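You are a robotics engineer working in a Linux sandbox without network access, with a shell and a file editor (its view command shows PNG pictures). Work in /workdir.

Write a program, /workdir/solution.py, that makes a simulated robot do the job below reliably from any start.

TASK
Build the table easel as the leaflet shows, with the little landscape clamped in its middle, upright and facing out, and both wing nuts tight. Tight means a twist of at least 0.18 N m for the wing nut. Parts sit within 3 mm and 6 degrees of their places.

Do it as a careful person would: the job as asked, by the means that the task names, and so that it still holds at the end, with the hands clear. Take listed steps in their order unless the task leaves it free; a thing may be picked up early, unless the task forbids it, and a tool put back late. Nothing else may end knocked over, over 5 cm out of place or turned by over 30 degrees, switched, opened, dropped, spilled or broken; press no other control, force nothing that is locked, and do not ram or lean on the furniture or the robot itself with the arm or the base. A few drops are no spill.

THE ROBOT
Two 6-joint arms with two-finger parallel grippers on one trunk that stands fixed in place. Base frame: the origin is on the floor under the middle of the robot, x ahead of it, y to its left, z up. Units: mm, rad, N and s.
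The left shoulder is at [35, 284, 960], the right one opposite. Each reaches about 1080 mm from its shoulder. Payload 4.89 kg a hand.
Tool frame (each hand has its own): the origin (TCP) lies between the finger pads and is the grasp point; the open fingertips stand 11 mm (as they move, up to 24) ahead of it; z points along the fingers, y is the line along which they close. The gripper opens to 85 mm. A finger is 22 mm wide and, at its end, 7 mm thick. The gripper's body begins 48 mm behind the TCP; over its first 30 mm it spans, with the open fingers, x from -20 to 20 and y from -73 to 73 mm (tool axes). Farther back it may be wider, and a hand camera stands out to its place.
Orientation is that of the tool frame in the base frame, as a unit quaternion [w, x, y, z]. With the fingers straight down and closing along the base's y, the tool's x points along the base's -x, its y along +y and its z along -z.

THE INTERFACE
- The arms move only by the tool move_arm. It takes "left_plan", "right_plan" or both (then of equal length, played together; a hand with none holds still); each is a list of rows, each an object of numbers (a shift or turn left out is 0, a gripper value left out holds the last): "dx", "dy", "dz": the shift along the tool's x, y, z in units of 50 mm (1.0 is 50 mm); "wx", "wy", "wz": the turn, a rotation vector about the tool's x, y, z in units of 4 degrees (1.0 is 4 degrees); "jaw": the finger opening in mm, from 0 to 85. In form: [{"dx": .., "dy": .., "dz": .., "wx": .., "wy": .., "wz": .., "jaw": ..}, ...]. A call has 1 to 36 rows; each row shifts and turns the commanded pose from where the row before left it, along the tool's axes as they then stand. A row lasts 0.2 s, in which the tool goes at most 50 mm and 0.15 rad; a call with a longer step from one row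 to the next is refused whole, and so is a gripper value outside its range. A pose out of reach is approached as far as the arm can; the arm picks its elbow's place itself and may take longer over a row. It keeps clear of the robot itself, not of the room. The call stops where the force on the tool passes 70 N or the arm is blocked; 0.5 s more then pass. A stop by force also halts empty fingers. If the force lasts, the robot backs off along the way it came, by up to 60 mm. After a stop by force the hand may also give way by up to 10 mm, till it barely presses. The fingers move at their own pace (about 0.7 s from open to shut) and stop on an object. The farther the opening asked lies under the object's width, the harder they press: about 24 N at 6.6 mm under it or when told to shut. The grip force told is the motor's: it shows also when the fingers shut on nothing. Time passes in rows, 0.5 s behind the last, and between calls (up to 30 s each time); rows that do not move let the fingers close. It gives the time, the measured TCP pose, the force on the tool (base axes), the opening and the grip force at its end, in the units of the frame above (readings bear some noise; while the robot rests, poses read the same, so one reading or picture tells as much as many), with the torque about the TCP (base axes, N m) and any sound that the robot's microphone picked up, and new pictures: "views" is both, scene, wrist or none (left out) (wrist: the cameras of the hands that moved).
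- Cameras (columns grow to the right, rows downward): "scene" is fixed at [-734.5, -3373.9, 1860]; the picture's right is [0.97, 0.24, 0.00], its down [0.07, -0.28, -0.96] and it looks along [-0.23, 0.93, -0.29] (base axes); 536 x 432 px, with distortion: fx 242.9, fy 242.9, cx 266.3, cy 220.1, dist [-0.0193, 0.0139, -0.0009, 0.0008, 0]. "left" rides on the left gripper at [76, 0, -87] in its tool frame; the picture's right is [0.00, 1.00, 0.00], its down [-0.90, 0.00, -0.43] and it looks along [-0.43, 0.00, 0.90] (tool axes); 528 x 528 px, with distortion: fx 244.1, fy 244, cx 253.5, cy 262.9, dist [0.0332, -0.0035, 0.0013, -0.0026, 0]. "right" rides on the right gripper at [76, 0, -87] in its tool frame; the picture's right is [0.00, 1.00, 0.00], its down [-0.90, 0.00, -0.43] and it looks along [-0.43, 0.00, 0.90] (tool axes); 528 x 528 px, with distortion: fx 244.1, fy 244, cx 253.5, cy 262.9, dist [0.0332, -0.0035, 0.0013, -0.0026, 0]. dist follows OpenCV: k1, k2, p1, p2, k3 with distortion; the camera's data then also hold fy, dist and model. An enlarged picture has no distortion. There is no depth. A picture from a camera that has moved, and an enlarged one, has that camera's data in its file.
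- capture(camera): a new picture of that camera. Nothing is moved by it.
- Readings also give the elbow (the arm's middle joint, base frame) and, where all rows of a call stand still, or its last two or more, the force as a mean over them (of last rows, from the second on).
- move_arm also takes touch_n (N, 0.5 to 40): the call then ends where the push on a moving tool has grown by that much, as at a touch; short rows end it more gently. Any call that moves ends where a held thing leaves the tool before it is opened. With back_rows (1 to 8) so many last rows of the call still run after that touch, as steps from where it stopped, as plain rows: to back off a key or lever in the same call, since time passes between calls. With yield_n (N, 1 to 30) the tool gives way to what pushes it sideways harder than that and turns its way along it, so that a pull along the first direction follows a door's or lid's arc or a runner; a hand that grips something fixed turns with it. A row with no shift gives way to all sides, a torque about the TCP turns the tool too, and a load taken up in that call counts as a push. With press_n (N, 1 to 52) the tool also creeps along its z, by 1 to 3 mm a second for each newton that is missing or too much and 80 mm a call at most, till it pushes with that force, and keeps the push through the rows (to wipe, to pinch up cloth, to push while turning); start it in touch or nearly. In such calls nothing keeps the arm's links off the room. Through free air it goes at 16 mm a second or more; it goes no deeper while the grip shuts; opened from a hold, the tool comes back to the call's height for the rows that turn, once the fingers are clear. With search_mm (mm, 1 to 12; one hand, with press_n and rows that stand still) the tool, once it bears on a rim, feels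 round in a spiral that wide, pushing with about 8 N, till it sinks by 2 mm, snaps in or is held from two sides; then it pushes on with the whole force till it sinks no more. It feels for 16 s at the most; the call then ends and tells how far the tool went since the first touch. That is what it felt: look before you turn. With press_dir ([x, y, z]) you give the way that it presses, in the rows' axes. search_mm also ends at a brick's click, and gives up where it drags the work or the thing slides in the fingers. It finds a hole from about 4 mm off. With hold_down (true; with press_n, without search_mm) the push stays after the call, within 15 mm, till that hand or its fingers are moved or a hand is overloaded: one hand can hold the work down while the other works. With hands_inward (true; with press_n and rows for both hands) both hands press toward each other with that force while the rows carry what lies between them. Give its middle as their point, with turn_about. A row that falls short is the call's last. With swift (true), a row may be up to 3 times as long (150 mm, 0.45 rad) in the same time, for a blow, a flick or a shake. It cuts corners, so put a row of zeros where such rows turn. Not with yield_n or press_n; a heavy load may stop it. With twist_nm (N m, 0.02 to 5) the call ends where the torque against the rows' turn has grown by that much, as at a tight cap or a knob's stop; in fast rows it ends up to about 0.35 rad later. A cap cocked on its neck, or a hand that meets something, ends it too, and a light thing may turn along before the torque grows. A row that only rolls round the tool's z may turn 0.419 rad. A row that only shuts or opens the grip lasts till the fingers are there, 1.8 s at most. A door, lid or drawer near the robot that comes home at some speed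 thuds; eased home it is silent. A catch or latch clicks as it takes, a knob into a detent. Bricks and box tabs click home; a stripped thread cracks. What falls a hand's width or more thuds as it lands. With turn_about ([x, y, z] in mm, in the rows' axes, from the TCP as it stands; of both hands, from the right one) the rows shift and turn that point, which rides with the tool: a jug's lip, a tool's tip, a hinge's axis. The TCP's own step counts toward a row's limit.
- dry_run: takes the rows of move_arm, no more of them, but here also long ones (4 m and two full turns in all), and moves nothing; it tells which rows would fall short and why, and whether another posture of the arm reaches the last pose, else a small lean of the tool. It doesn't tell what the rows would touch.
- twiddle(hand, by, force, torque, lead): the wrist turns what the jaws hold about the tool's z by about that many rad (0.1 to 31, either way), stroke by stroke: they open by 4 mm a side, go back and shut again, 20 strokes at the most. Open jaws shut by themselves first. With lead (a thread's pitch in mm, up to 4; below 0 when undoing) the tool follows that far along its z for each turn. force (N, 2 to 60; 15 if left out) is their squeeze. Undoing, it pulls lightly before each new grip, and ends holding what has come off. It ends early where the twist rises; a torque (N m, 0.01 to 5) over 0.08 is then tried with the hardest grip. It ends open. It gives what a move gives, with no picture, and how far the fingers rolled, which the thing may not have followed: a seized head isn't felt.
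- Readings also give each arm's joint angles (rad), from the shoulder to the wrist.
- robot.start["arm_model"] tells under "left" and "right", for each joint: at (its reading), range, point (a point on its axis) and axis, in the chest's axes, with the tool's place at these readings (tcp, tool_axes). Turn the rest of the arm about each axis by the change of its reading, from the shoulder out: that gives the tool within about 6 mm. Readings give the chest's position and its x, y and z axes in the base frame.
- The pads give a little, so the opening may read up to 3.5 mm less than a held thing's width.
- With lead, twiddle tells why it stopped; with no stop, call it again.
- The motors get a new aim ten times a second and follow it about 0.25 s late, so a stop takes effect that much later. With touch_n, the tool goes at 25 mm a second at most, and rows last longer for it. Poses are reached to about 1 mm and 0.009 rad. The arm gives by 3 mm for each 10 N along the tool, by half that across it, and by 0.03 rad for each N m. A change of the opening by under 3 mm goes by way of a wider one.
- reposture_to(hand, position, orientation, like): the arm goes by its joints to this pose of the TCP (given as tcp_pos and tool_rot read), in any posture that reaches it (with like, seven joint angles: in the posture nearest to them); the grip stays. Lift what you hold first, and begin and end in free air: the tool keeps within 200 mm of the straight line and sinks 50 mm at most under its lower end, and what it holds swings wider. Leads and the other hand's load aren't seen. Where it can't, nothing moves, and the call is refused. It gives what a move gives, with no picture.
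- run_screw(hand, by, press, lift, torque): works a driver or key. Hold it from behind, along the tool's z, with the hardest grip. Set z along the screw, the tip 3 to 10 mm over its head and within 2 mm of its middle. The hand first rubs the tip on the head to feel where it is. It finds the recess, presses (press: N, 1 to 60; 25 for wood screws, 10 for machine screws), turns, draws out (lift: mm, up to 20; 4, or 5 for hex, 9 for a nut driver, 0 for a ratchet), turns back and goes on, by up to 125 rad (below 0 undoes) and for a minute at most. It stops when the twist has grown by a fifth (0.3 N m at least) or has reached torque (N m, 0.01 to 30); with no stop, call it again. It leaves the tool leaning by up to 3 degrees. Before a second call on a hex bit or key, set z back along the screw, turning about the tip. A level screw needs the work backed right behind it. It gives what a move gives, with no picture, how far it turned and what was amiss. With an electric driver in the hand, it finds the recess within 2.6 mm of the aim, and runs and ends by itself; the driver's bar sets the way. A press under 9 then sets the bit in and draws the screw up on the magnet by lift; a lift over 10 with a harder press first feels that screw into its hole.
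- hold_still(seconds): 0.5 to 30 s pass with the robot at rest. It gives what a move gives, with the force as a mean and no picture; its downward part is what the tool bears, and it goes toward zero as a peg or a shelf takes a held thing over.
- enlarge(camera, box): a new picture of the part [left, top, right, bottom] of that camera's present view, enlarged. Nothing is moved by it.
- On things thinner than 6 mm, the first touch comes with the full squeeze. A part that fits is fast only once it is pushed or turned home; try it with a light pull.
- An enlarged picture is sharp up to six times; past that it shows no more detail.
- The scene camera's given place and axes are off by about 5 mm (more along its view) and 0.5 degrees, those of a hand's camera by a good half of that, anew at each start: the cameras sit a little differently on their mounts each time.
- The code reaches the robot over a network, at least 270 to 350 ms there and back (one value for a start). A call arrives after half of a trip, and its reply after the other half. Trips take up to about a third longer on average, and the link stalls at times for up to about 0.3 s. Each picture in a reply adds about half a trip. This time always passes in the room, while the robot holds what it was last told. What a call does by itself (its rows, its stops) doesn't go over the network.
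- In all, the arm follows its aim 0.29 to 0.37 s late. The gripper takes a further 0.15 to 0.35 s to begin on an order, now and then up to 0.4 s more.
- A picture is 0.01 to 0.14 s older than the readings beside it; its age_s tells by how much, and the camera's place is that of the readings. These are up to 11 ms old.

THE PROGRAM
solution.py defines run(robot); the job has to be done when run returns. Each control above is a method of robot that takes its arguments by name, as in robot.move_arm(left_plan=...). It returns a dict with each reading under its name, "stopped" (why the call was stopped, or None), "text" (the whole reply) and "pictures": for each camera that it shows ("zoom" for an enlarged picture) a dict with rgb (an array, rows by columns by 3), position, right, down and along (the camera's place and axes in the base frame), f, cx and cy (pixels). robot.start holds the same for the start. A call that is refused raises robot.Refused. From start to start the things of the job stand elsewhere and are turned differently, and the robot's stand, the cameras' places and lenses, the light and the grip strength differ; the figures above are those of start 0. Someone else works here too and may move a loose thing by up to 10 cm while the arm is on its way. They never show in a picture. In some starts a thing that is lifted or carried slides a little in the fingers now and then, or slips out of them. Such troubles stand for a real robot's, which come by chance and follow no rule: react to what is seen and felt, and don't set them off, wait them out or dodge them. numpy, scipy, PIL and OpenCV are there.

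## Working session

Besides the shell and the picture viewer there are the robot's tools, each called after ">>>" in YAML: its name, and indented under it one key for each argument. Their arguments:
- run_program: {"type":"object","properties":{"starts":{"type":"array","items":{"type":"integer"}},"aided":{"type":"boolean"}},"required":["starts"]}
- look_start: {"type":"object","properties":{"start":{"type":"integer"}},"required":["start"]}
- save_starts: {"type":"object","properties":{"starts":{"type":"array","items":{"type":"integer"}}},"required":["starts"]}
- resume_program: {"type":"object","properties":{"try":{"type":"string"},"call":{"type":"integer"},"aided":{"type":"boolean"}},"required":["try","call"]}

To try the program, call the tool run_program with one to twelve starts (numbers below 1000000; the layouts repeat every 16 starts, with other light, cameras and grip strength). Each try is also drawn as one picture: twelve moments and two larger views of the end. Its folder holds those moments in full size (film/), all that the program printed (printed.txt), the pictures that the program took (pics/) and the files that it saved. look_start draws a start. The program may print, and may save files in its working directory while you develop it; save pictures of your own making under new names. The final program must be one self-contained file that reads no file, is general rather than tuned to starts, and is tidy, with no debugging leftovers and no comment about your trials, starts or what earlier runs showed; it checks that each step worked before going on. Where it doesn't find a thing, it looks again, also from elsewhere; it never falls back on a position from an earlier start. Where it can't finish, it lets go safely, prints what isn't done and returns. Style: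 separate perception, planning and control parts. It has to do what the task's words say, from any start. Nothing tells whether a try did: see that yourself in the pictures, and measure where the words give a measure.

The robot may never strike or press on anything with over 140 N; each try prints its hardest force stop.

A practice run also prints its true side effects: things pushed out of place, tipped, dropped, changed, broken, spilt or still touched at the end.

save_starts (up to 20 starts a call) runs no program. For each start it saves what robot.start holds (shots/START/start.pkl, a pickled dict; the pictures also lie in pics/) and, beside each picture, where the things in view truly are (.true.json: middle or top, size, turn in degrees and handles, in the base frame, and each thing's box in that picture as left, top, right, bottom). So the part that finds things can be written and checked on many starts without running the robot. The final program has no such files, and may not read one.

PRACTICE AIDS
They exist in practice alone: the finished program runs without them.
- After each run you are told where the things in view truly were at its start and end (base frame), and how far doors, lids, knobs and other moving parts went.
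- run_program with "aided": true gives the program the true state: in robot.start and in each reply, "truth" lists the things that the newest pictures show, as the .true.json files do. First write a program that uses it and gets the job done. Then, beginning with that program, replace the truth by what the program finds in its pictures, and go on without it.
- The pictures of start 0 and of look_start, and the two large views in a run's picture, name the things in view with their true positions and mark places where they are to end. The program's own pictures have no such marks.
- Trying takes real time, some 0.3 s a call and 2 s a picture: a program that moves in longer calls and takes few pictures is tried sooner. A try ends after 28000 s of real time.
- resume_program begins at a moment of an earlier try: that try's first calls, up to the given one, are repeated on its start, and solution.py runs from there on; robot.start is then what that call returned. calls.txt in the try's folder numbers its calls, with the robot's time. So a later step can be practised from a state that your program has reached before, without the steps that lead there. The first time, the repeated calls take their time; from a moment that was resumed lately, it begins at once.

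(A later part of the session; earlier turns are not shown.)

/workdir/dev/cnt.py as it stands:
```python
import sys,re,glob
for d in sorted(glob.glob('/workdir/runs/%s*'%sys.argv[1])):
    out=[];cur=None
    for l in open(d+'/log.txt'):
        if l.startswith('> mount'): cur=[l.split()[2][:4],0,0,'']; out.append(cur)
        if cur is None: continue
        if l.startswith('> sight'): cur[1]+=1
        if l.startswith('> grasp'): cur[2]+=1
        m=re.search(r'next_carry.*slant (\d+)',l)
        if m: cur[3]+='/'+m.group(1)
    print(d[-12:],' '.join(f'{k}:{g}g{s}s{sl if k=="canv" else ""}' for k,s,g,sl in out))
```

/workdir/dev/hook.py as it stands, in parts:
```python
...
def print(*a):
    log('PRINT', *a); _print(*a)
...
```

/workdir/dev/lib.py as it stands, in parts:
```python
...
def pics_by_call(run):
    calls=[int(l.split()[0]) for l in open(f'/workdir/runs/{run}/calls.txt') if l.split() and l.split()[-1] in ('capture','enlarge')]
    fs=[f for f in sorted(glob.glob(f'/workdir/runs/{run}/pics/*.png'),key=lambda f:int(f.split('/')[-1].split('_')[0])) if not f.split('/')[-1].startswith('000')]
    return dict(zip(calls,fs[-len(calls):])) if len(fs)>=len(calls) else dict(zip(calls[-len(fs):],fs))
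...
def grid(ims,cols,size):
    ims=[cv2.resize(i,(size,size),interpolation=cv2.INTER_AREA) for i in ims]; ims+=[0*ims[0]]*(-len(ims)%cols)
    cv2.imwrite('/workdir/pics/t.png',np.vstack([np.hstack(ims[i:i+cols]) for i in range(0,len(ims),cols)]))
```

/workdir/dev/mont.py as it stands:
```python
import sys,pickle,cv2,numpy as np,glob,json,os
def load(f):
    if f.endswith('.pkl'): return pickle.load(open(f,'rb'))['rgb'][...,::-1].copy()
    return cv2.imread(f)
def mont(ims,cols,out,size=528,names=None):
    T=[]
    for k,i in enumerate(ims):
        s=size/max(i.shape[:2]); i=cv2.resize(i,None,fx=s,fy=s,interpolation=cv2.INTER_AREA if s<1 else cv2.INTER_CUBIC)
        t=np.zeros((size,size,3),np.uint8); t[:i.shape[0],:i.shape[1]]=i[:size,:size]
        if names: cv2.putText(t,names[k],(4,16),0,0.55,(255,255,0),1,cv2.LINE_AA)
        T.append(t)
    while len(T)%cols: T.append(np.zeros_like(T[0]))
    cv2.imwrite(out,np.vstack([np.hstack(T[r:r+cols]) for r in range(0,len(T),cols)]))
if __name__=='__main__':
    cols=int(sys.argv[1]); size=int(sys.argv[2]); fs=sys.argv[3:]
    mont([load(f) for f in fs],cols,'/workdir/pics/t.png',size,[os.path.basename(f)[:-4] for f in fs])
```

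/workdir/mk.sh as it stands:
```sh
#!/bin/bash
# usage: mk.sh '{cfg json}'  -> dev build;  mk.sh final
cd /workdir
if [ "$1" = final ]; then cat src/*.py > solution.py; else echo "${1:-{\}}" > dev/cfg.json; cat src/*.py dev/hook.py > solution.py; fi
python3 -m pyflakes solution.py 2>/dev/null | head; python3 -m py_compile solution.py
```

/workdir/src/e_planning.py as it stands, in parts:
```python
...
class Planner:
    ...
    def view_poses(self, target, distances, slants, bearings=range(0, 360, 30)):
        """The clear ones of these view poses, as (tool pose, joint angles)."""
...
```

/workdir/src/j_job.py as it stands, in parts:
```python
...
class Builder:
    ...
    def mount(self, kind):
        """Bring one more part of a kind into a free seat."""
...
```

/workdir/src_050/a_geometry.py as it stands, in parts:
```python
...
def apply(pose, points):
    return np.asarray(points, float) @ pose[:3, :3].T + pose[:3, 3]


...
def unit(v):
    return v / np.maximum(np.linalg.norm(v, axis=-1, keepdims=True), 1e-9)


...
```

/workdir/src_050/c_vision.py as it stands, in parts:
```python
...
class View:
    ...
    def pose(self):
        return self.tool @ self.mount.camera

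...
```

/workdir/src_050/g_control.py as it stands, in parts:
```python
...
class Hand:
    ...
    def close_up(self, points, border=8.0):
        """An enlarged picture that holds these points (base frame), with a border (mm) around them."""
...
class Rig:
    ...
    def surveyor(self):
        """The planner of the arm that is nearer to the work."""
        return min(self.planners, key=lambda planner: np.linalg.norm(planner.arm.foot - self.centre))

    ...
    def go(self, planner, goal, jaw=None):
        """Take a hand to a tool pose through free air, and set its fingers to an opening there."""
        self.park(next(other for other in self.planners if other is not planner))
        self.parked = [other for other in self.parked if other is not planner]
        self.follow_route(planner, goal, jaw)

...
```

>>> run_program:
  starts: [209,220,221,222,223,224,225,226,227,228,229,230]
  aided: true

```text
start 209: the program ran to its end; ended at 795 s after 293 calls; force stops 0; side effects: none; picture: runs/051_start209/film.png
truly, at the start (base frame, mm): easel base middle [667.0, 28.0, 741.0], turned -50.0 degrees; easel upright middle [521.0, 99.0, 727.0], turned -44.0 degrees; easel upright middle [504.0, 183.0, 727.0], turned -41.0 degrees; dark easel ledge middle [562.0, -115.0, 735.0], turned -48.0 degrees; little landscape middle [864.0, -86.0, 791.0], turned -42.0 degrees; pale easel clamp middle [847.0, -191.0, 732.0], turned -47.0 degrees; head rail middle [748.0, -216.0, 727.0], turned -44.0 degrees; wing nut middle [827.0, 75.0, 729.0], turned 33.0 degrees; wing nut middle [694.0, -271.0, 729.0], turned 174.0 degrees; leaflet middle [896.0, 240.0, 853.0], turned -39.0 degrees; brass thumb nut middle [829.0, -349.0, 735.0],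 turned -45.0 degrees; brass thumb nut middle [866.0, -386.0, 735.0], turned -45.0 degrees; fittings board middle [885.0, -406.0, 728.0], turned -45.0 degrees; fibre washer middle [903.0, -423.0, 739.0], turned -45.0 degrees; orange oil study middle [965.0, -348.0, 776.0], turned -45.0 degrees; canvas holder middle [864.0, -86.0, 730.0], turned -42.0 degrees
truly, at the end (base frame, mm): easel base middle [669.0, 28.0, 741.0], turned -50.0 degrees; easel upright middle [634.0, 71.0, 859.0], turned 130.0 degrees; easel upright middle [705.0, -13.0, 859.0], turned -50.0 degrees; dark easel ledge middle [663.0, 23.0, 797.0], turned -50.0 degrees; little landscape middle [654.0, 15.0, 863.0], turned -50.0 degrees; pale easel clamp middle [662.0, 22.0, 933.0], turned -50.0 degrees; head rail middle [670.0, 29.0, 978.0], turned 130.0 degrees; wing nut middle [705.0, -13.0, 994.0], turned 97.0 degrees; wing nut middle [635.0, 71.0, 994.0], turned -21.0 degrees
the upright turned in the fingers
the upright slipped out of the fingers
The easel is built.
calls 293 cpu 53 real 611

start 220: the program ran to its end; ended at 865 s after 315 calls; force stops 0; side effects: none; picture: runs/051_start220/film.png
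truly, at the start (base frame, mm): easel base middle [687.0, 57.0, 741.0], turned -41.0 degrees; easel upright middle [544.0, 123.0, 727.0], turned -44.0 degrees; easel upright middle [553.0, 218.0, 727.0], turned -46.0 degrees; dark easel ledge middle [589.0, -88.0, 735.0], turned -40.0 degrees; little landscape middle [955.0, -35.0, 791.0], turned -48.0 degrees; pale easel clamp middle [867.0, -150.0, 732.0], turned -48.0 degrees; head rail middle [762.0, -221.0, 727.0], turned -42.0 degrees; wing nut middle [734.0, -307.0, 729.0], turned -133.0 degrees; wing nut middle [845.0, -39.0, 729.0], turned -38.0 degrees; brass thumb nut middle [829.0, -349.0, 735.0], turned -45.0 degrees; leaflet middle [914.0, 223.0, 853.0], turned -47.0 degrees; brass thumb nut middle [866.0, -387.0, 735.0], turned -45.0 degrees; orange oil study middle [965.0, -348.0, 776.0], turned -45.0 degrees; fittings board middle [885.0, -406.0, 728.0], turned -45.0 degrees; fibre washer middle [903.0, -424.0, 739.0], turned -45.0 degrees; green oil study middle [990.0, -322.0, 776.0], turned -45.0 degrees
truly, at the end (base frame, mm): easel base middle [687.0, 56.0, 741.0], turned -42.0 degrees; easel upright middle [647.0, 93.0, 859.0], turned -42.0 degrees; easel upright middle [728.0, 20.0, 859.0], turned -42.0 degrees; dark easel ledge middle [682.0, 50.0, 797.0], turned -42.0 degrees; little landscape middle [674.0, 41.0, 863.0], turned -42.0 degrees; pale easel clamp middle [680.0, 48.0, 933.0], turned -42.0 degrees; head rail middle [687.0, 56.0, 978.0], turned 138.0 degrees; wing nut middle [728.0, 20.0, 994.0], turned 135.0 degrees; wing nut middle [647.0, 93.0, 994.0], turned -72.0 degrees
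the nut slipped out of the fingers
The easel is built.
calls 315 cpu 58 real 636

start 221: the program ran to its end; ended at 930 s after 331 calls; force stops 0; side effects: none; picture: runs/051_start221/film.png
truly, at the start (base frame, mm): easel base middle [706.0, 46.0, 741.0], turned 32.0 degrees; easel upright middle [560.0, 125.0, 727.0], turned -43.0 degrees; easel upright middle [445.0, 139.0, 727.0], turned -46.0 degrees; dark easel ledge middle [582.0, -123.0, 735.0], turned -41.0 degrees; little landscape middle [942.0, -65.0, 791.0], turned -33.0 degrees; pale easel clamp middle [825.0, -162.0, 732.0], turned -46.0 degrees; head rail middle [745.0, -244.0, 727.0], turned -49.0 degrees; wing nut middle [704.0, -284.0, 729.0], turned -158.0 degrees; wing nut middle [751.0, -368.0, 729.0], turned -27.0 degrees; leaflet middle [875.0, 244.0, 853.0], turned -40.0 degrees
truly, at the end (base frame, mm): easel base middle [707.0, 44.0, 741.0], turned 31.0 degrees; easel upright middle [660.0, 15.0, 859.0], turned 31.0 degrees; easel upright middle [753.0, 72.0, 859.0], turned 31.0 degrees; dark easel ledge middle [702.0, 51.0, 797.0], turned -149.0 degrees; little landscape middle [696.0, 61.0, 863.0], turned -149.0 degrees; pale easel clamp middle [701.0, 53.0, 933.0], turned -149.0 degrees; head rail middle [706.0, 44.0, 978.0], turned -148.0 degrees; wing nut middle [753.0, 72.0, 994.0], turned 16.0 degrees; wing nut middle [660.0, 16.0, 994.0], turned -33.0 degrees
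the nut slipped out of the fingers
the nut slipped out of the fingers
The easel is built.
calls 331 cpu 73 real 718

start 222: the program ran to its end; ended at 748 s after 279 calls; force stops 0; side effects: none; picture: runs/051_start222/film.png
truly, at the start (base frame, mm): easel base middle [425.0, -508.0, 741.0], turned 104.0 degrees; easel upright middle [370.0, -347.0, 727.0], turned -90.0 degrees; easel upright middle [315.0, -295.0, 727.0], turned -91.0 degrees; dark easel ledge middle [262.0, -606.0, 735.0], turned -90.0 degrees; little landscape middle [484.0, -735.0, 791.0], turned -90.0 degrees; pale easel clamp middle [365.0, -787.0, 732.0], turned -116.0 degrees; wing nut middle [188.0, -663.0, 729.0], turned 102.0 degrees; wing nut middle [183.0, -767.0, 729.0], turned -65.0 degrees; orange oil study middle [336.0, -978.0, 776.0], turned -90.0 degrees; brass thumb nut middle [239.0, -936.0, 735.0], turned -90.0 degrees; brass thumb nut middle [239.0, -883.0, 735.0], turned -90.0 degrees; fibre washer middle [239.0, -988.0, 739.0], turned -90.0 degrees; fittings board middle [239.0, -963.0, 728.0], turned -90.0 degrees; green oil study middle [372.0, -978.0, 776.0], turned -90.0 degrees; fibre washer middle [239.0, -1038.0, 739.0], turned -90.0 degrees; purple oil study middle [408.0, -978.0, 776.0], turned -90.0 degrees
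truly, at the end (base frame, mm): easel base middle [423.0, -508.0, 741.0], turned 104.0 degrees; easel upright middle [436.0, -561.0, 859.0], turned 104.0 degrees; easel upright middle [409.0, -455.0, 859.0], turned 104.0 degrees; dark easel ledge middle [414.0, -510.0, 797.0], turned -76.0 degrees; little landscape middle [403.0, -513.0, 863.0], turned -76.0 degrees; pale easel clamp middle [412.0, -511.0, 933.0], turned -76.0 degrees; head rail middle [421.0, -508.0, 978.0], turned -76.0 degrees; wing nut middle [435.0, -561.0, 994.0], turned -108.0 degrees; wing nut middle [409.0, -455.0, 994.0], turned 104.0 degrees
The easel is built.
calls 279 cpu 44 real 552

start 223: the program ran to its end; ended at 988 s after 365 calls; force stops 0; side effects: none; picture: runs/051_start223/film.png
truly, at the start (base frame, mm): easel base middle [476.0, -500.0, 741.0], turned -90.0 degrees; easel upright middle [415.0, -353.0, 727.0], turned -88.0 degrees; easel upright middle [402.0, -277.0, 727.0], turned -87.0 degrees; dark easel ledge middle [283.0, -529.0, 735.0], turned -69.0 degrees; little landscape middle [568.0, -762.0, 791.0], turned -81.0 degrees; pale easel clamp middle [457.0, -715.0, 732.0], turned -116.0 degrees; head rail middle [237.0, -752.0, 727.0], turned 79.0 degrees; wing nut middle [335.0, -742.0, 729.0], turned -59.0 degrees; wing nut middle [426.0, -839.0, 729.0], turned -103.0 degrees; brass thumb nut middle [289.0, -936.0, 735.0], turned -90.0 degrees; brass thumb nut middle [289.0, -883.0, 735.0], turned -90.0 degrees; fibre washer middle [289.0, -988.0, 739.0], turned -90.0 degrees; orange oil study middle [386.0, -978.0, 776.0], turned -90.0 degrees; fittings board middle [289.0, -963.0, 728.0], turned -90.0 degrees; fibre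 washer middle [289.0, -1038.0, 739.0], turned -90.0 degrees; green oil study middle [422.0, -978.0, 776.0], turned -90.0 degrees
truly, at the end (base frame, mm): easel base middle [477.0, -502.0, 741.0], turned -91.0 degrees; easel upright middle [477.0, -556.0, 859.0], turned 89.0 degrees; easel upright middle [478.0, -447.0, 859.0], turned 89.0 degrees; dark easel ledge middle [469.0, -502.0, 797.0], turned -91.0 degrees; little landscape middle [457.0, -500.0, 863.0], turned -91.0 degrees; pale easel clamp middle [467.0, -502.0, 933.0], turned -91.0 degrees; head rail middle [476.0, -502.0, 978.0], turned -90.0 degrees; wing nut middle [478.0, -447.0, 994.0], turned 87.0 degrees; wing nut middle [476.0, -556.0, 994.0], turned 90.0 degrees
the upright slipped out of the fingers
the upright slipped out of the fingers
the rail slipped out of the fingers
the rail slipped out of the fingers
the nut slipped out of the fingers
The easel is built.
calls 365 cpu 71 real 706

start 224: the program ran to its end; ended at 828 s after 314 calls; force stops 0; side effects: none; picture: runs/051_start224/film.png
truly, at the start (base frame, mm): easel base middle [694.0, 40.0, 741.0], turned -40.0 degrees; easel upright middle [537.0, 113.0, 727.0], turned -49.0 degrees; easel upright middle [448.0, 138.0, 727.0], turned -44.0 degrees; dark easel ledge middle [562.0, -71.0, 735.0], turned -30.0 degrees; little landscape middle [897.0, -71.0, 791.0], turned -56.0 degrees; pale easel clamp middle [802.0, -156.0, 732.0], turned -43.0 degrees; head rail middle [703.0, -225.0, 727.0], turned -51.0 degrees; wing nut middle [898.0, -263.0, 729.0], turned 57.0 degrees; wing nut middle [902.0, -197.0, 729.0], turned 46.0 degrees; leaflet middle [886.0, 231.0, 853.0], turned -47.0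 degrees; brass thumb nut middle [829.0, -349.0, 735.0], turned -45.0 degrees; brass thumb nut middle [866.0, -386.0, 735.0], turned -45.0 degrees
truly, at the end (base frame, mm): easel base middle [694.0, 39.0, 741.0], turned -40.0 degrees; easel upright middle [736.0, 4.0, 859.0], turned -40.0 degrees; easel upright middle [652.0, 74.0, 859.0], turned -40.0 degrees; dark easel ledge middle [689.0, 32.0, 797.0], turned -40.0 degrees; little landscape middle [681.0, 24.0, 863.0], turned -40.0 degrees; pale easel clamp middle [687.0, 31.0, 933.0], turned -40.0 degrees; head rail middle [695.0, 39.0, 978.0], turned 140.0 degrees; wing nut middle [735.0, 3.0, 994.0], turned -40.0 degrees; wing nut middle [652.0, 74.0, 994.0], turned 143.0 degrees
the rail slipped out of the fingers
the nut slipped out of the fingers
The easel is built.
calls 314 cpu 62 real 659

start 225: the program ran to its end; ended at 927 s after 347 calls; force stops 0; side effects: none; picture: runs/051_start225/film.png
truly, at the start (base frame, mm): easel base middle [667.0, 28.0, 741.0], turned -50.0 degrees; easel upright middle [522.0, 99.0, 727.0], turned -44.0 degrees; easel upright middle [504.0, 182.0, 727.0], turned -41.0 degrees; dark easel ledge middle [562.0, -115.0, 735.0], turned -48.0 degrees; little landscape middle [864.0, -86.0, 791.0], turned -42.0 degrees; pale easel clamp middle [847.0, -192.0, 732.0], turned -47.0 degrees; head rail middle [748.0, -216.0, 727.0], turned -44.0 degrees; wing nut middle [827.0, 74.0, 729.0], turned 33.0 degrees; wing nut middle [694.0, -272.0, 729.0], turned 174.0 degrees; leaflet middle [896.0, 240.0, 853.0], turned -39.0 degrees; brass thumb nut middle [829.0, -349.0, 735.0], turned -45.0 degrees
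truly, at the end (base frame, mm): easel base middle [666.0, 27.0, 741.0], turned -50.0 degrees; easel upright middle [701.0, -15.0, 859.0], turned -50.0 degrees; easel upright middle [631.0, 68.0, 859.0], turned -50.0 degrees; dark easel ledge middle [659.0, 21.0, 797.0], turned -50.0 degrees; little landscape middle [652.0, 12.0, 863.0], turned -50.0 degrees; pale easel clamp middle [658.0, 19.0, 933.0], turned -50.0 degrees; head rail middle [666.0, 27.0, 978.0], turned -49.0 degrees; wing nut middle [701.0, -15.0, 994.0], turned 136.0 degrees; wing nut middle [631.0, 68.0, 994.0], turned -24.0 degrees
the rail slipped out of the fingers
the rail slipped out of the fingers
the rail slipped out of the fingers
The easel is built.
calls 347 cpu 79 real 734

start 226: the program ran to its end; ended at 809 s after 288 calls; force stops 0; side effects: none; picture: runs/051_start226/film.png
truly, at the start (base frame, mm): easel base middle [497.0, -467.0, 741.0], turned -89.0 degrees; easel upright middle [374.0, -327.0, 727.0], turned -89.0 degrees; easel upright middle [409.0, -229.0, 727.0], turned -85.0 degrees; dark easel ledge middle [338.0, -489.0, 735.0], turned -96.0 degrees; little landscape middle [541.0, -680.0, 791.0], turned -86.0 degrees; pale easel clamp middle [424.0, -675.0, 732.0], turned -90.0 degrees; head rail middle [304.0, -670.0, 727.0], turned 158.0 degrees; wing nut middle [294.0, -754.0, 729.0], turned 170.0 degrees; wing nut middle [471.0, -790.0, 729.0], turned -48.0 degrees; fibre washer middle [289.0, -938.0, 739.0], turned -90.0 degrees; brass thumb nut middle [289.0, -886.0, 735.0], turned -90.0 degrees; orange oil study middle [386.0, -928.0, 776.0], turned -90.0 degrees; fibre washer middle [289.0, -988.0, 739.0], turned -90.0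 degrees; brass thumb nut middle [289.0, -833.0, 735.0], turned -90.0 degrees; fittings board middle [289.0, -913.0, 728.0], turned -90.0 degrees; green oil study middle [422.0, -928.0, 776.0], turned -90.0 degrees
truly, at the end (base frame, mm): easel base middle [497.0, -468.0, 741.0], turned -89.0 degrees; easel upright middle [498.0, -523.0, 859.0], turned 91.0 degrees; easel upright middle [496.0, -414.0, 859.0], turned -89.0 degrees; dark easel ledge middle [488.0, -469.0, 797.0], turned -89.0 degrees; little landscape middle [477.0, -469.0, 863.0], turned -89.0 degrees; pale easel clamp middle [486.0, -468.0, 933.0], turned -89.0 degrees; head rail middle [496.0, -468.0, 978.0], turned -89.0 degrees; wing nut middle [496.0, -414.0, 994.0], turned 90.0 degrees; wing nut middle [498.0, -523.0, 994.0], turned 96.0 degrees
The easel is built.
calls 288 cpu 59 real 640

start 227: the program ran to its end; ended at 782 s after 282 calls; force stops 0; side effects: none; picture: runs/051_start227/film.png
truly, at the start (base frame, mm): easel base middle [541.0, -512.0, 741.0], turned 94.0 degrees; easel upright middle [406.0, -341.0, 727.0], turned -90.0 degrees; easel upright middle [364.0, -264.0, 727.0], turned -87.0 degrees; dark easel ledge middle [341.0, -492.0, 735.0], turned -100.0 degrees; little landscape middle [547.0, -777.0, 791.0], turned -72.0 degrees; pale easel clamp middle [437.0, -741.0, 732.0], turned -93.0 degrees; head rail middle [311.0, -695.0, 727.0], turned 86.0 degrees; wing nut middle [248.0, -798.0, 729.0], turned 80.0 degrees; wing nut middle [371.0, -705.0, 729.0], turned 122.0 degrees; brass thumb nut middle [289.0, -936.0, 735.0], turned -90.0 degrees; brass thumb nut middle [289.0, -883.0, 735.0], turned -90.0 degrees; fibre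 washer middle [289.0, -988.0, 739.0], turned -90.0 degrees; fittings board middle [289.0, -963.0, 728.0], turned -90.0 degrees; orange oil study middle [386.0, -978.0, 776.0], turned -90.0 degrees; fibre washer middle [289.0, -1038.0, 739.0], turned -90.0 degrees; green oil study middle [422.0, -978.0, 776.0], turned -90.0 degrees
truly, at the end (base frame, mm): easel base middle [538.0, -512.0, 741.0], turned 92.0 degrees; easel upright middle [536.0, -457.0, 859.0], turned -87.0 degrees; easel upright middle [540.0, -566.0, 859.0], turned 92.0 degrees; dark easel ledge middle [529.0, -512.0, 797.0], turned -88.0 degrees; little landscape middle [518.0, -512.0, 863.0], turned -88.0 degrees; pale easel clamp middle [528.0, -512.0, 933.0], turned -88.0 degrees; head rail middle [539.0, -512.0, 978.0], turned -88.0 degrees; wing nut middle [541.0, -566.0, 994.0], turned -86.0 degrees; wing nut middle [536.0, -457.0, 994.0], turned -92.0 degrees
The easel is built.
calls 282 cpu 53 real 603

start 228: the program ran to its end; ended at 866 s after 317 calls; force stops 0; side effects: none; picture: runs/051_start228/film.png
truly, at the start (base frame, mm): easel base middle [745.0, 93.0, 741.0], turned -142.0 degrees; easel upright middle [511.0, 83.0, 727.0], turned -46.0 degrees; easel upright middle [499.0, 175.0, 727.0], turned -43.0 degrees; dark easel ledge middle [643.0, -38.0, 735.0], turned -44.0 degrees; little landscape middle [899.0, -91.0, 791.0], turned -32.0 degrees; pale easel clamp middle [845.0, -157.0, 732.0], turned -51.0 degrees; head rail middle [761.0, -217.0, 727.0], turned -47.0 degrees; wing nut middle [912.0, -10.0, 729.0], turned 118.0 degrees; wing nut middle [685.0, -292.0, 729.0], turned 22.0 degrees; brass thumb nut middle [829.0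, -349.0, 735.0], turned -45.0 degrees; brass thumb nut middle [866.0, -387.0, 735.0], turned -45.0 degrees; fittings board middle [885.0, -406.0, 728.0], turned -45.0 degrees; fibre washer middle [903.0, -424.0, 739.0], turned -45.0 degrees; orange oil study middle [965.0, -348.0, 776.0], turned -45.0 degrees; fibre washer middle [938.0, -459.0, 739.0], turned -45.0 degrees; green oil study middle [990.0, -322.0, 776.0], turned -45.0 degrees
truly, at the end (base frame, mm): easel base middle [745.0, 96.0, 741.0], turned -142.0 degrees; easel upright middle [702.0, 63.0, 859.0], turned -142.0 degrees; easel upright middle [788.0, 130.0, 859.0], turned -142.0 degrees; dark easel ledge middle [740.0, 103.0, 797.0], turned -142.0 degrees; little landscape middle [733.0, 112.0, 862.0], turned -142.0 degrees; pale easel clamp middle [738.0, 105.0, 933.0], turned -142.0 degrees; head rail middle [744.0, 97.0, 978.0], turned 38.0 degrees; wing nut middle [788.0, 130.0, 994.0], turned -141.0 degrees; wing nut middle [701.0, 64.0, 994.0], turned 158.0 degrees
the ledge slipped out of the fingers
the nut slipped out of the fingers
The easel is built.
calls 317 cpu 60 real 659

start 229: the program ran to its end; ended at 845 s after 315 calls; force stops 0; side effects: none; picture: runs/051_start229/film.png
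truly, at the start (base frame, mm): easel base middle [696.0, 44.0, 741.0], turned -41.0 degrees; easel upright middle [503.0, 71.0, 727.0], turned -42.0 degrees; easel upright middle [509.0, 207.0, 727.0], turned -40.0 degrees; dark easel ledge middle [573.0, -97.0, 735.0], turned -56.0 degrees; little landscape middle [920.0, -102.0, 791.0], turned -56.0 degrees; pale easel clamp middle [813.0, -145.0, 732.0], turned -50.0 degrees; head rail middle [765.0, -248.0, 727.0], turned -59.0 degrees; wing nut middle [885.0, -262.0, 729.0], turned -13.0 degrees; wing nut middle [751.0, -329.0, 729.0], turned -16.0 degrees; leaflet middle [912.0, 263.0, 853.0], turned -47.0 degrees; brass thumb nut middle [829.0, -349.0, 735.0], turned -45.0 degrees; brass thumb nut middle [866.0, -386.0, 735.0], turned -45.0 degrees
truly, at the end (base frame, mm): easel base middle [695.0, 47.0, 741.0], turned -41.0 degrees; easel upright middle [653.0, 83.0, 859.0], turned -41.0 degrees; easel upright middle [736.0, 10.0, 859.0], turned 139.0 degrees; dark easel ledge middle [689.0, 40.0, 797.0], turned -41.0 degrees; little landscape middle [681.0, 32.0, 863.0], turned -41.0 degrees; pale easel clamp middle [687.0, 39.0, 933.0], turned -41.0 degrees; head rail middle [695.0, 46.0, 978.0], turned 138.0 degrees; wing nut middle [653.0, 83.0, 994.0], turned 109.0 degrees; wing nut middle [736.0, 10.0, 994.0], turned 136.0 degrees
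The easel is built.
calls 315 cpu 67 real 633

start 230: the program ran to its end; ended at 812 s after 305 calls; force stops 0; side effects: none; picture: runs/051_start230/film.png
truly, at the start (base frame, mm): easel base middle [700.0, 43.0, 741.0], turned -49.0 degrees; easel upright middle [522.0, 101.0, 727.0], turned -47.0 degrees; easel upright middle [511.0, 196.0, 727.0], turned -50.0 degrees; dark easel ledge middle [570.0, -55.0, 735.0], turned -52.0 degrees; little landscape middle [909.0, -76.0, 791.0], turned -26.0 degrees; pale easel clamp middle [791.0, -173.0, 732.0], turned -44.0 degrees; head rail middle [719.0, -233.0, 727.0], turned 144.0 degrees; wing nut middle [563.0, -169.0, 729.0], turned 2.0 degrees; wing nut middle [867.0, -304.0, 729.0], turned -24.0 degrees; leaflet middle [905.0, 209.0, 853.0], turned -57.0 degrees; brass thumb nut middle [829.0, -349.0, 735.0], turned -45.0 degrees; brass thumb nut middle [866.0, -387.0, 735.0], turned -45.0 degrees; fibre washer middle [903.0, -424.0, 739.0], turned -45.0 degrees; fittings board middle [885.0, -406.0, 728.0], turned -45.0 degrees; canvas holder middle [909.0, -76.0, 730.0], turned -26.0 degrees; orange oil study middle [965.0, -348.0, 776.0], turned -45.0 degrees
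truly, at the end (base frame, mm): easel base middle [699.0, 43.0, 741.0], turned -49.0 degrees; easel upright middle [663.0, 83.0, 859.0], turned -48.0 degrees; easel upright middle [735.0, 1.0, 859.0], turned -49.0 degrees; dark easel ledge middle [693.0, 37.0, 797.0], turned -49.0 degrees; little landscape middle [684.0, 29.0, 863.0], turned -49.0 degrees; pale easel clamp middle [691.0, 35.0, 933.0], turned -49.0 degrees; head rail middle [700.0, 42.0, 978.0], turned -48.0 degrees; wing nut middle [663.0, 83.0, 994.0], turned 163.0 degrees; wing nut middle [735.0, 1.0, 994.0], turned -35.0 degrees
the nut slipped out of the fingers
The easel is built.
calls 305 cpu 57 real 636
```

View /workdir/runs/051_start221/film.png

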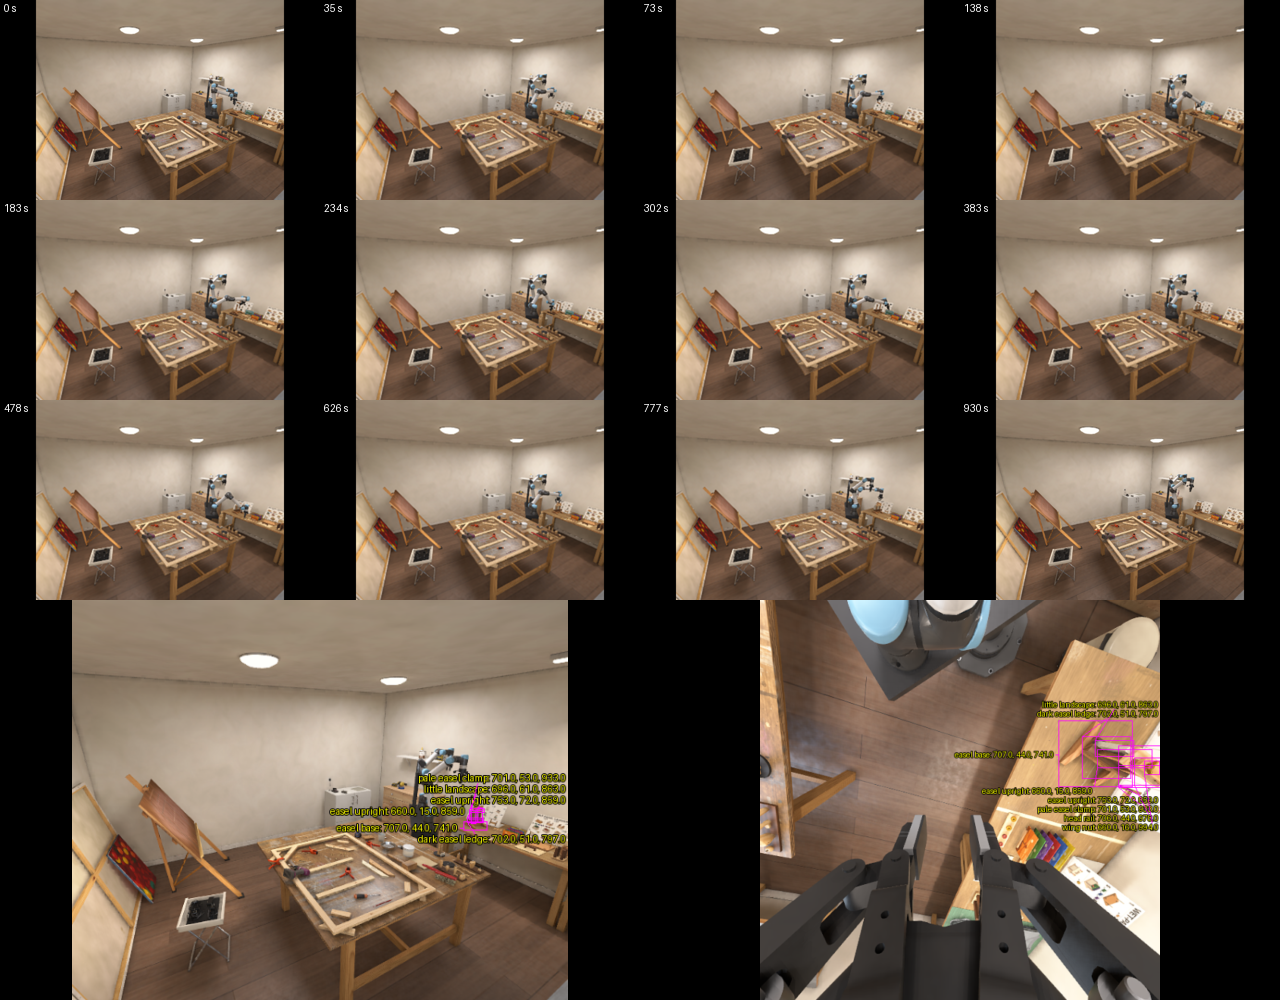

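```bash
cd /workdir; grep -E "leant" runs/051*/log.txt | cut -c1-200; python3 dev/cnt.py 051; grep -n -B12 -A25 "turned in the fingers" runs/051_start209/log.txt | cut -c1-230; python3 -c "
import json
for t in json.load(open('/workdir/shots/13/pics/000_left.true.json'))['things'][:3]: print(t)
print({k:v for k,v in json.load(open('/workdir/shots/13/pics/000_left.true.json')).items() if k!='things'})"
```

```text
051_start209 upri:1g1s upri:2g1s ledg:1g1s canv:1g1s/0 clam:1g1s rail:1g1s nut:1g1s nut:1g1s
051_start220 upri:1g1s upri:1g1s ledg:1g1s canv:2g1s/30/0 clam:1g1s rail:1g2s nut:1g1s nut:2g1s
051_start221 upri:1g1s upri:1g1s ledg:1g1s canv:2g1s/30/0 clam:1g1s rail:1g1s nut:2g1s nut:2g1s
051_start222 upri:1g1s upri:1g1s ledg:2g1s canv:1g1s/0 clam:1g1s rail:1g1s nut:1g1s nut:2g1s
051_start223 upri:1g1s upri:4g1s ledg:2g1s canv:1g1s/0 clam:1g1s rail:3g1s nut:1g1s nut:3g1s
051_start224 upri:1g1s upri:1g1s ledg:1g1s canv:2g1s/15 clam:1g1s rail:2g1s nut:2g1s nut:2g1s
051_start225 upri:1g1s upri:1g1s ledg:1g1s canv:1g1s/0 clam:1g1s rail:6g1s nut:1g1s nut:1g1s
051_start226 upri:1g1s upri:1g1s ledg:2g1s canv:1g1s/0 clam:1g1s rail:1g1s nut:1g1s nut:1g1s
051_start227 upri:1g1s upri:1g1s ledg:2g2s canv:1g1s/0 clam:1g1s rail:1g1s nut:1g1s nut:1g1s
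051_start228 upri:1g1s upri:1g1s ledg:2g1s canv:1g1s/0/0 clam:1g1s rail:1g1s nut:1g1s nut:3g1s
051_start229 upri:1g1s upri:1g1s ledg:1g1s canv:2g1s/15/0 clam:1g1s rail:1g1s nut:1g1s nut:2g1s
051_start230 upri:1g1s upri:1g1s ledg:1g1s canv:2g2s/15 clam:1g1s rail:1g1s nut:1g1s nut:3g1s
69-STATE 46
70-> mount upright
71-< next_carry cpu 1 upright left cost 3.8 slant 35 open 36 lean 90 
72-> approach upright
73-  #47 t138 move_arm {'left_plan': 19}  tcp [514.7  92.7 785.3] F [-0.7  0.  -0.3] T [0. 5. 1.] gap 35.9  
74-     EXTRA {'1.40 times; it has an f, cx and cy of its own': ''}
75-    fit upright moved [-0.1 -0.   0.7  0.  -0.  -0. ] agree 0.73 vs truth [2.  1.  0.8] yaw -0.1 tilt 90.0/90
76-> grasp upright
77-  #49 t139 move_arm {'left_plan': 1}  tcp [512.7  89.5 777.8] F [-0.2 -0.4 -0.3] T [-2.  0.  0.] gap 35.9  
78-  #50 t142 move_arm {'left_plan': 9, 'touch_n': 5.0}  tcp [497.8  74.8 747.5] F [ 0.   0.8 -0.6] T [ 1. -1. -1.] gap 35.9  
79-  #51 t144 move_arm {'left_plan': 1} [0.0] tcp [497.8  74.8 747.4] F [ 0.7  0.4 -0.4] T [ 1.  1. -3.] gap 20.1  
80-  #52 t146 move_arm {'left_plan': 5}  tcp [498.1  75.  787. ] F [ 0.4 -0.3 -0.6] T [-3.  3. -3.] gap 9.3  heard: thud
81:PRINT the upright turned in the fingers
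82-> set_down
83-  #53 t148 move_arm {'left_plan': 26}  tcp [498.2  75.  786.9] F [-0.1  0.1  0.5] T [ 1.  2. -1.] gap 0.0 stopped in row 1 (left hand): the held thing left the tool; the commanded pose is now the measured one 
84-     EXTRA {'stopped in row 1 (left hand)': 'the held thing left the tool; the commanded pose is now the measured one'}
85-PRINT the upright slipped out of the fingers
86-      truth upright [516.0, 102.0, 727.0] yaw -41.0 tilt 90 foot 720.0
87-      truth upright [704.0, -13.0, 859.0] yaw -49.0 tilt 0 foot 726.0
88-> recover
89-  #55 t150 move_arm {'left_plan': 1} [36.0] tcp [498.1  74.9 786.9] F [-0.4  0.8  0.2] T [ 1. -2.  1.] gap 36.0  
90-> relocate upright
91-  #56 t153 move_arm {'left_plan': 9}  tcp [446.6  14.8 964.7] F [-0.3  0.3 -0.3] T [ 2.  1. -1.] gap 36.0  
92-  #58 t160 move_arm {'left_plan': 28}  tcp [496.3 117.8 911.4] F [-1.3  0.9  0. ] T [-2. -1.  1.] gap 36.0  
93-    fit upright moved [-0.  -0.2  0.2  0.1  0.   0. ] agree 0.20 vs truth [-71.5  82.5   1.5] yaw -0.2 tilt 0.1/0
94-< suspects cpu 2 [(0.47, array([429.7,   1.4, 727. ]), 90), (0.19, array([591.7, 183.5, 721.5]), 88), (0.22, array([394.4, -40.5, 713. ]), 86)]
95-  #60 t166 move_arm {'left_plan': 8}  tcp [572.4 243.  944.2] F [0.3 0.2 0.3] T [0. 4. 4.] gap 36.0  
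96-     EXTRA {'3.46 times; it has an f, cx and cy of its own': ''}
97-  #62 t173 move_arm {'left_plan': 28}  tcp [580.5 177.6 969.9] F [1.5 0.1 0. ] T [-2.  1.  4.] gap 36.0  
98-     EXTRA {'2.14 times; it has an f, cx and cy of its own': ''}
99-< suspects cpu 1 [(0.83, array([429. ,   1.6, 727.9]), 90), (0.24, array([591.6, 185.8, 727.9]), 90), (0.14, array([440. , 276.2, 727.9]), 90)]
100-< next_carry cpu 1 upright left cost 3.6 slant 35 open 36 lean 90 
101-> approach upright
102-  #64 t178 move_arm {'left_plan': 9}  tcp [511.2  93.8 785. ] F [0.  0.  0.2] T [-3.  5. -3.] gap 36.0  
103-     EXTRA {'1.39 times; it has an f, cx and cy of its own': ''}
104-    fit upright moved [ 0.2 -0.   0.5  0.   0.1  0. ] agree 0.76 vs truth [1.2 0.1 0.8] yaw -0.4 tilt 90.0/90
105-> grasp upright
106-  #66 t179 move_arm {'left_plan': 1}  tcp [507.8  90.  777.9] F [ 0.4  0.1 -0.7] T [-1.  4. -1.] gap 36.0  
{'name': 'easel base', 'centre': [707.0, 46.0, 741.0], 'size': [208.0, 180.0, 42.0], 'yaw': 32.0, 'tilt': 0, 'foot_top_z': [720.0, 762.0], 'box': [56, 172, 217, 311]}
{'name': 'easel upright', 'centre': [560.0, 125.0, 727.0], 'size': [32.0, 14.0, 267.0], 'yaw': -43.0, 'tilt': 90, 'foot_top_z': [720.0, 734.0], 'box': [87, 87, 241, 223]}
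{'name': 'easel upright', 'centre': [445.0, 139.0, 727.0], 'size': [32.0, 14.0, 267.0], 'yaw': -46.0, 'tilt': 90, 'foot_top_z': [720.0, 734.0], 'box': [81, -19, 244, 155]}
{'time_s': 0.0}
```

```bash
cd /workdir/dev && cat > q3.py <<'EOF'
from lib import *
ims=[]
for run in ('051_start226','051_start227'):
    z=[f for f in pics_by_call(run).values() if 'zoom' in f][:5]
    ims+=[cv2.imread(f) for f in z[:3]]
grid(ims,3,500)
EOF
OMP_NUM_THREADS=1 python3 q3.py; ls /workdir/pics | grep -i leaf
```

```text
(no output)
```

View /workdir/pics/t.png

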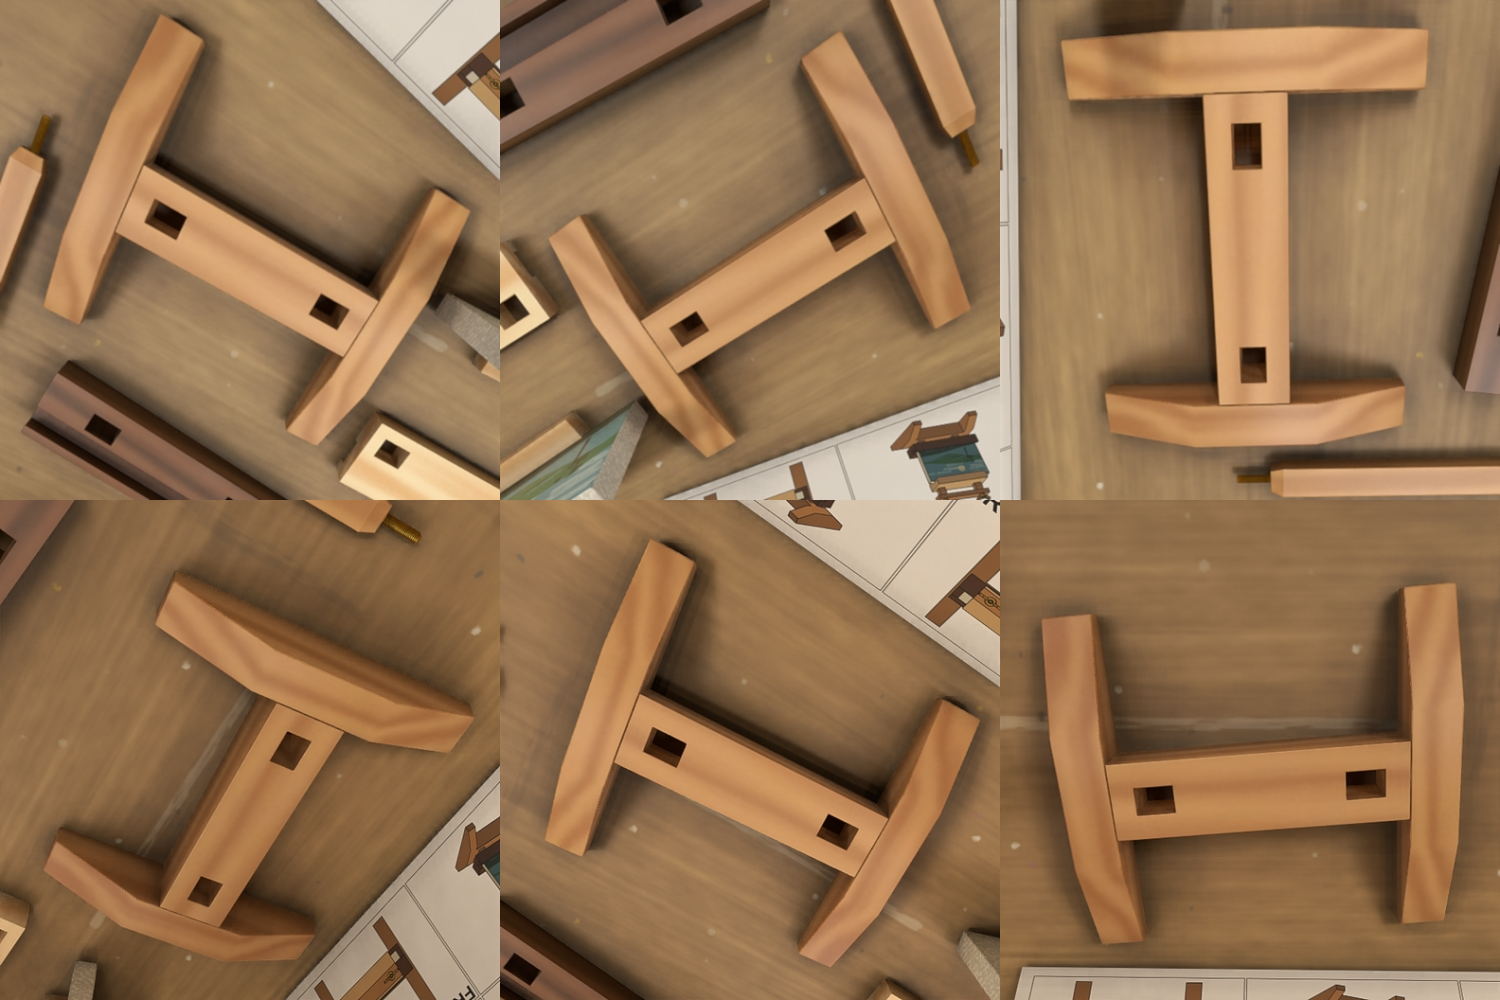

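```bash
cd /workdir; ls pics | head -60; ls runs | head -8; ls runs/001*/pics runs/002*/pics | head -60
```

```text
all_left.png
all_right.png
t.png
t0.png
t2.png
t7.png
002_start1
003_start0
004_start0
005_start0
006_start0
007_start1
007_start2
008_start0
runs/002_start1/pics:
000_left.png
000_right.pngls: cannot access 'runs/001*/pics': No such file or directory
```

```bash
cd /workdir; for r in 003_start0 004_start0 005_start0 006_start0; do echo $r; ls runs/$r runs/$r/pics | tr '\n' ' ' | cut -c1-700; echo; done; ls runs/051_start227/state*
```

```text
003_start0
runs/003_start0: calls.txt film.png printed.txt solution.py 

004_start0
runs/004_start0: base_m1.pkl base_m1s.pkl base_m2.pkl base_side.pkl base_top.pkl calls.txt canvas_front.pkl clamp_end.pkl clamp_h.pkl clamp_top.pkl film.png ledge_end.pkl ledge_h.pkl ledge_top.pkl nut_side.pkl nut_top.pkl printed.txt rail_h.pkl rail_top.pkl solution.py up_all.pkl up_foot.pkl up_foot_s.pkl up_top.pkl up_top_s.pkl 

005_start0
runs/005_start0: calls.txt film.png h0.pkl h1.pkl h2.pkl h3.pkl h4.pkl printed.txt scene.pkl solution.py 

006_start0
runs/006_start0: B0.pkl B1.pkl B2.pkl B3.pkl B4.pkl B5.pkl B6.pkl B7.pkl Bm0.pkl Bm1.pkl Bm4.pkl Bn0.pkl Bn1.pkl Bn4.pkl C0.pkl C1.pkl C2.pkl C3.pkl C4.pkl Ce.pkl D0.pkl D1.pkl D2.pkl H0.pkl H1.pkl H2.pkl H3.pkl H4.pkl K0.pkl K1.pkl K3.pkl K4.pkl N0.pkl N1.pkl N3.pkl N4.pkl U0.pkl U1.pkl U2.pkl U3.pkl Uf0.pkl Uf1.pkl Uf2.pkl Ut0.pkl Ut1.pkl Ut2.pkl calls.txt film.png printed.txt solution.py 

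runs/051_start227/state_103.pkl
runs/051_start227/state_128.pkl
runs/051_start227/state_145.pkl
runs/051_start227/state_164.pkl
runs/051_start227/state_222.pkl
runs/051_start227/state_26.pkl
runs/051_start227/state_282.pkl
runs/051_start227/state_45.pkl
runs/051_start227/state_63.pklls: cannot access 'runs/003_start0/pics': No such file or directory
ls: cannot access 'runs/004_start0/pics': No such file or directory
ls: cannot access 'runs/005_start0/pics': No such file or directory
ls: cannot access 'runs/006_start0/pics': No such file or directory
```

```bash
cd /workdir; cat > dev/s_leaf.py <<'EOF'
pl=b.rig.surveyor(); sc=b.scene; h=pl.hand
def shot(thing, side, name, slants, dist, parts):
    opts=pl.view_poses(thing.middle,dist,slants,range(0,360,15))
    o=max(opts,key=lambda o: side*unit(thing.middle-(o[0]@h.mount.camera)[:3,3])@thing.pose[:3,1])
    b.rig.go(pl,o[0],85.0)
    for i,p in enumerate(parts):
        cv2.imwrite(f'{name}{i}.png',np.asarray(h.close_up(apply(thing.pose,p),4).lens['rgb'])[...,::-1])
L=lambda x0,x1,z0,z1:np.array([(x,0.53*z-96,z) for x in (x0,x1) for z in (z0,z1)])
shot(sc.leaflet,1,'leaf',(40,50,60),(300,360),[L(-210,-70,130,265),L(-70,70,130,265),L(70,210,130,265),L(-210,-70,0,135),L(-70,70,0,135),L(70,210,0,135)])
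shot(sc.base,1,'front',(35,50,60),(300,380),[sc.base.shape.corners])
shot(sc.base,-1,'back',(10,20,35,50),(300,380,480),[sc.base.shape.corners])
EOF
./mk.sh '{"state":"/workdir/runs/051_start227/state_26.pkl","script":"/workdir/dev/s_leaf.py"}'
```

```text
(no output)
```

>>> resume_program:
  try: "051_start227"
  call: 26

```text
start 227: the program ran to its end; ended at 104 s after 11 calls; force stops 0; side effects: none; picture: runs/052_start227/film.png
truly, at the start (base frame, mm): easel base middle [541.0, -512.0, 741.0], turned 94.0 degrees; easel upright middle [406.0, -341.0, 727.0], turned -90.0 degrees; easel upright middle [364.0, -264.0, 727.0], turned -87.0 degrees; dark easel ledge middle [341.0, -492.0, 735.0], turned -100.0 degrees; little landscape middle [547.0, -777.0, 791.0], turned -72.0 degrees; pale easel clamp middle [437.0, -741.0, 732.0], turned -93.0 degrees; head rail middle [311.0, -695.0, 727.0], turned 86.0 degrees; wing nut middle [248.0, -798.0, 729.0], turned 80.0 degrees; wing nut middle [371.0, -705.0, 729.0], turned 122.0 degrees; brass thumb nut middle [289.0, -936.0, 735.0], turned -90.0 degrees; brass thumb nut middle [289.0, -883.0, 735.0], turned -90.0 degrees; fibre washer middle [289.0, -988.0, 739.0], turned -90.0 degrees; fittings board middle [289.0, -963.0, 728.0], turned -90.0 degrees; orange oil study middle [386.0, -978.0, 776.0], turned -90.0 degrees; fibre washer middle [289.0, -1038.0, 739.0], turned -90.0 degrees; green oil study middle [422.0, -978.0, 776.0], turned -90.0 degrees
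truly, at the end (base frame, mm): easel base middle [541.0, -512.0, 741.0], turned 94.0 degrees; easel upright middle [406.0, -341.0, 727.0], turned -90.0 degrees; easel upright middle [364.0, -264.0, 727.0], turned -87.0 degrees; dark easel ledge middle [341.0, -492.0, 735.0], turned -100.0 degrees; little landscape middle [547.0, -777.0, 791.0], turned -72.0 degrees; pale easel clamp middle [437.0, -741.0, 732.0], turned -93.0 degrees; head rail middle [311.0, -695.0, 727.0], turned 86.0 degrees; wing nut middle [248.0, -798.0, 729.0], turned 80.0 degrees; wing nut middle [371.0, -705.0, 729.0], turned 122.0 degrees; leaflet middle [757.0, -455.0, 853.0], turned -91.0 degrees; canvas holder middle [547.0, -777.0, 730.0], turned -72.0 degrees
calls 37 cpu 1 real 9
```

```bash
cd /workdir/dev && cat > q3.py <<'EOF'
from lib import *
d='/workdir/runs/052_start227/'
ims=[cv2.imread(d+n+'.png') for n in 'leaf0 leaf1 leaf2 front0 leaf3 leaf4 leaf5 back0'.split()]
grid(ims,4,480)
EOF
OMP_NUM_THREADS=1 python3 q3.py
```

```text
(no output)
```

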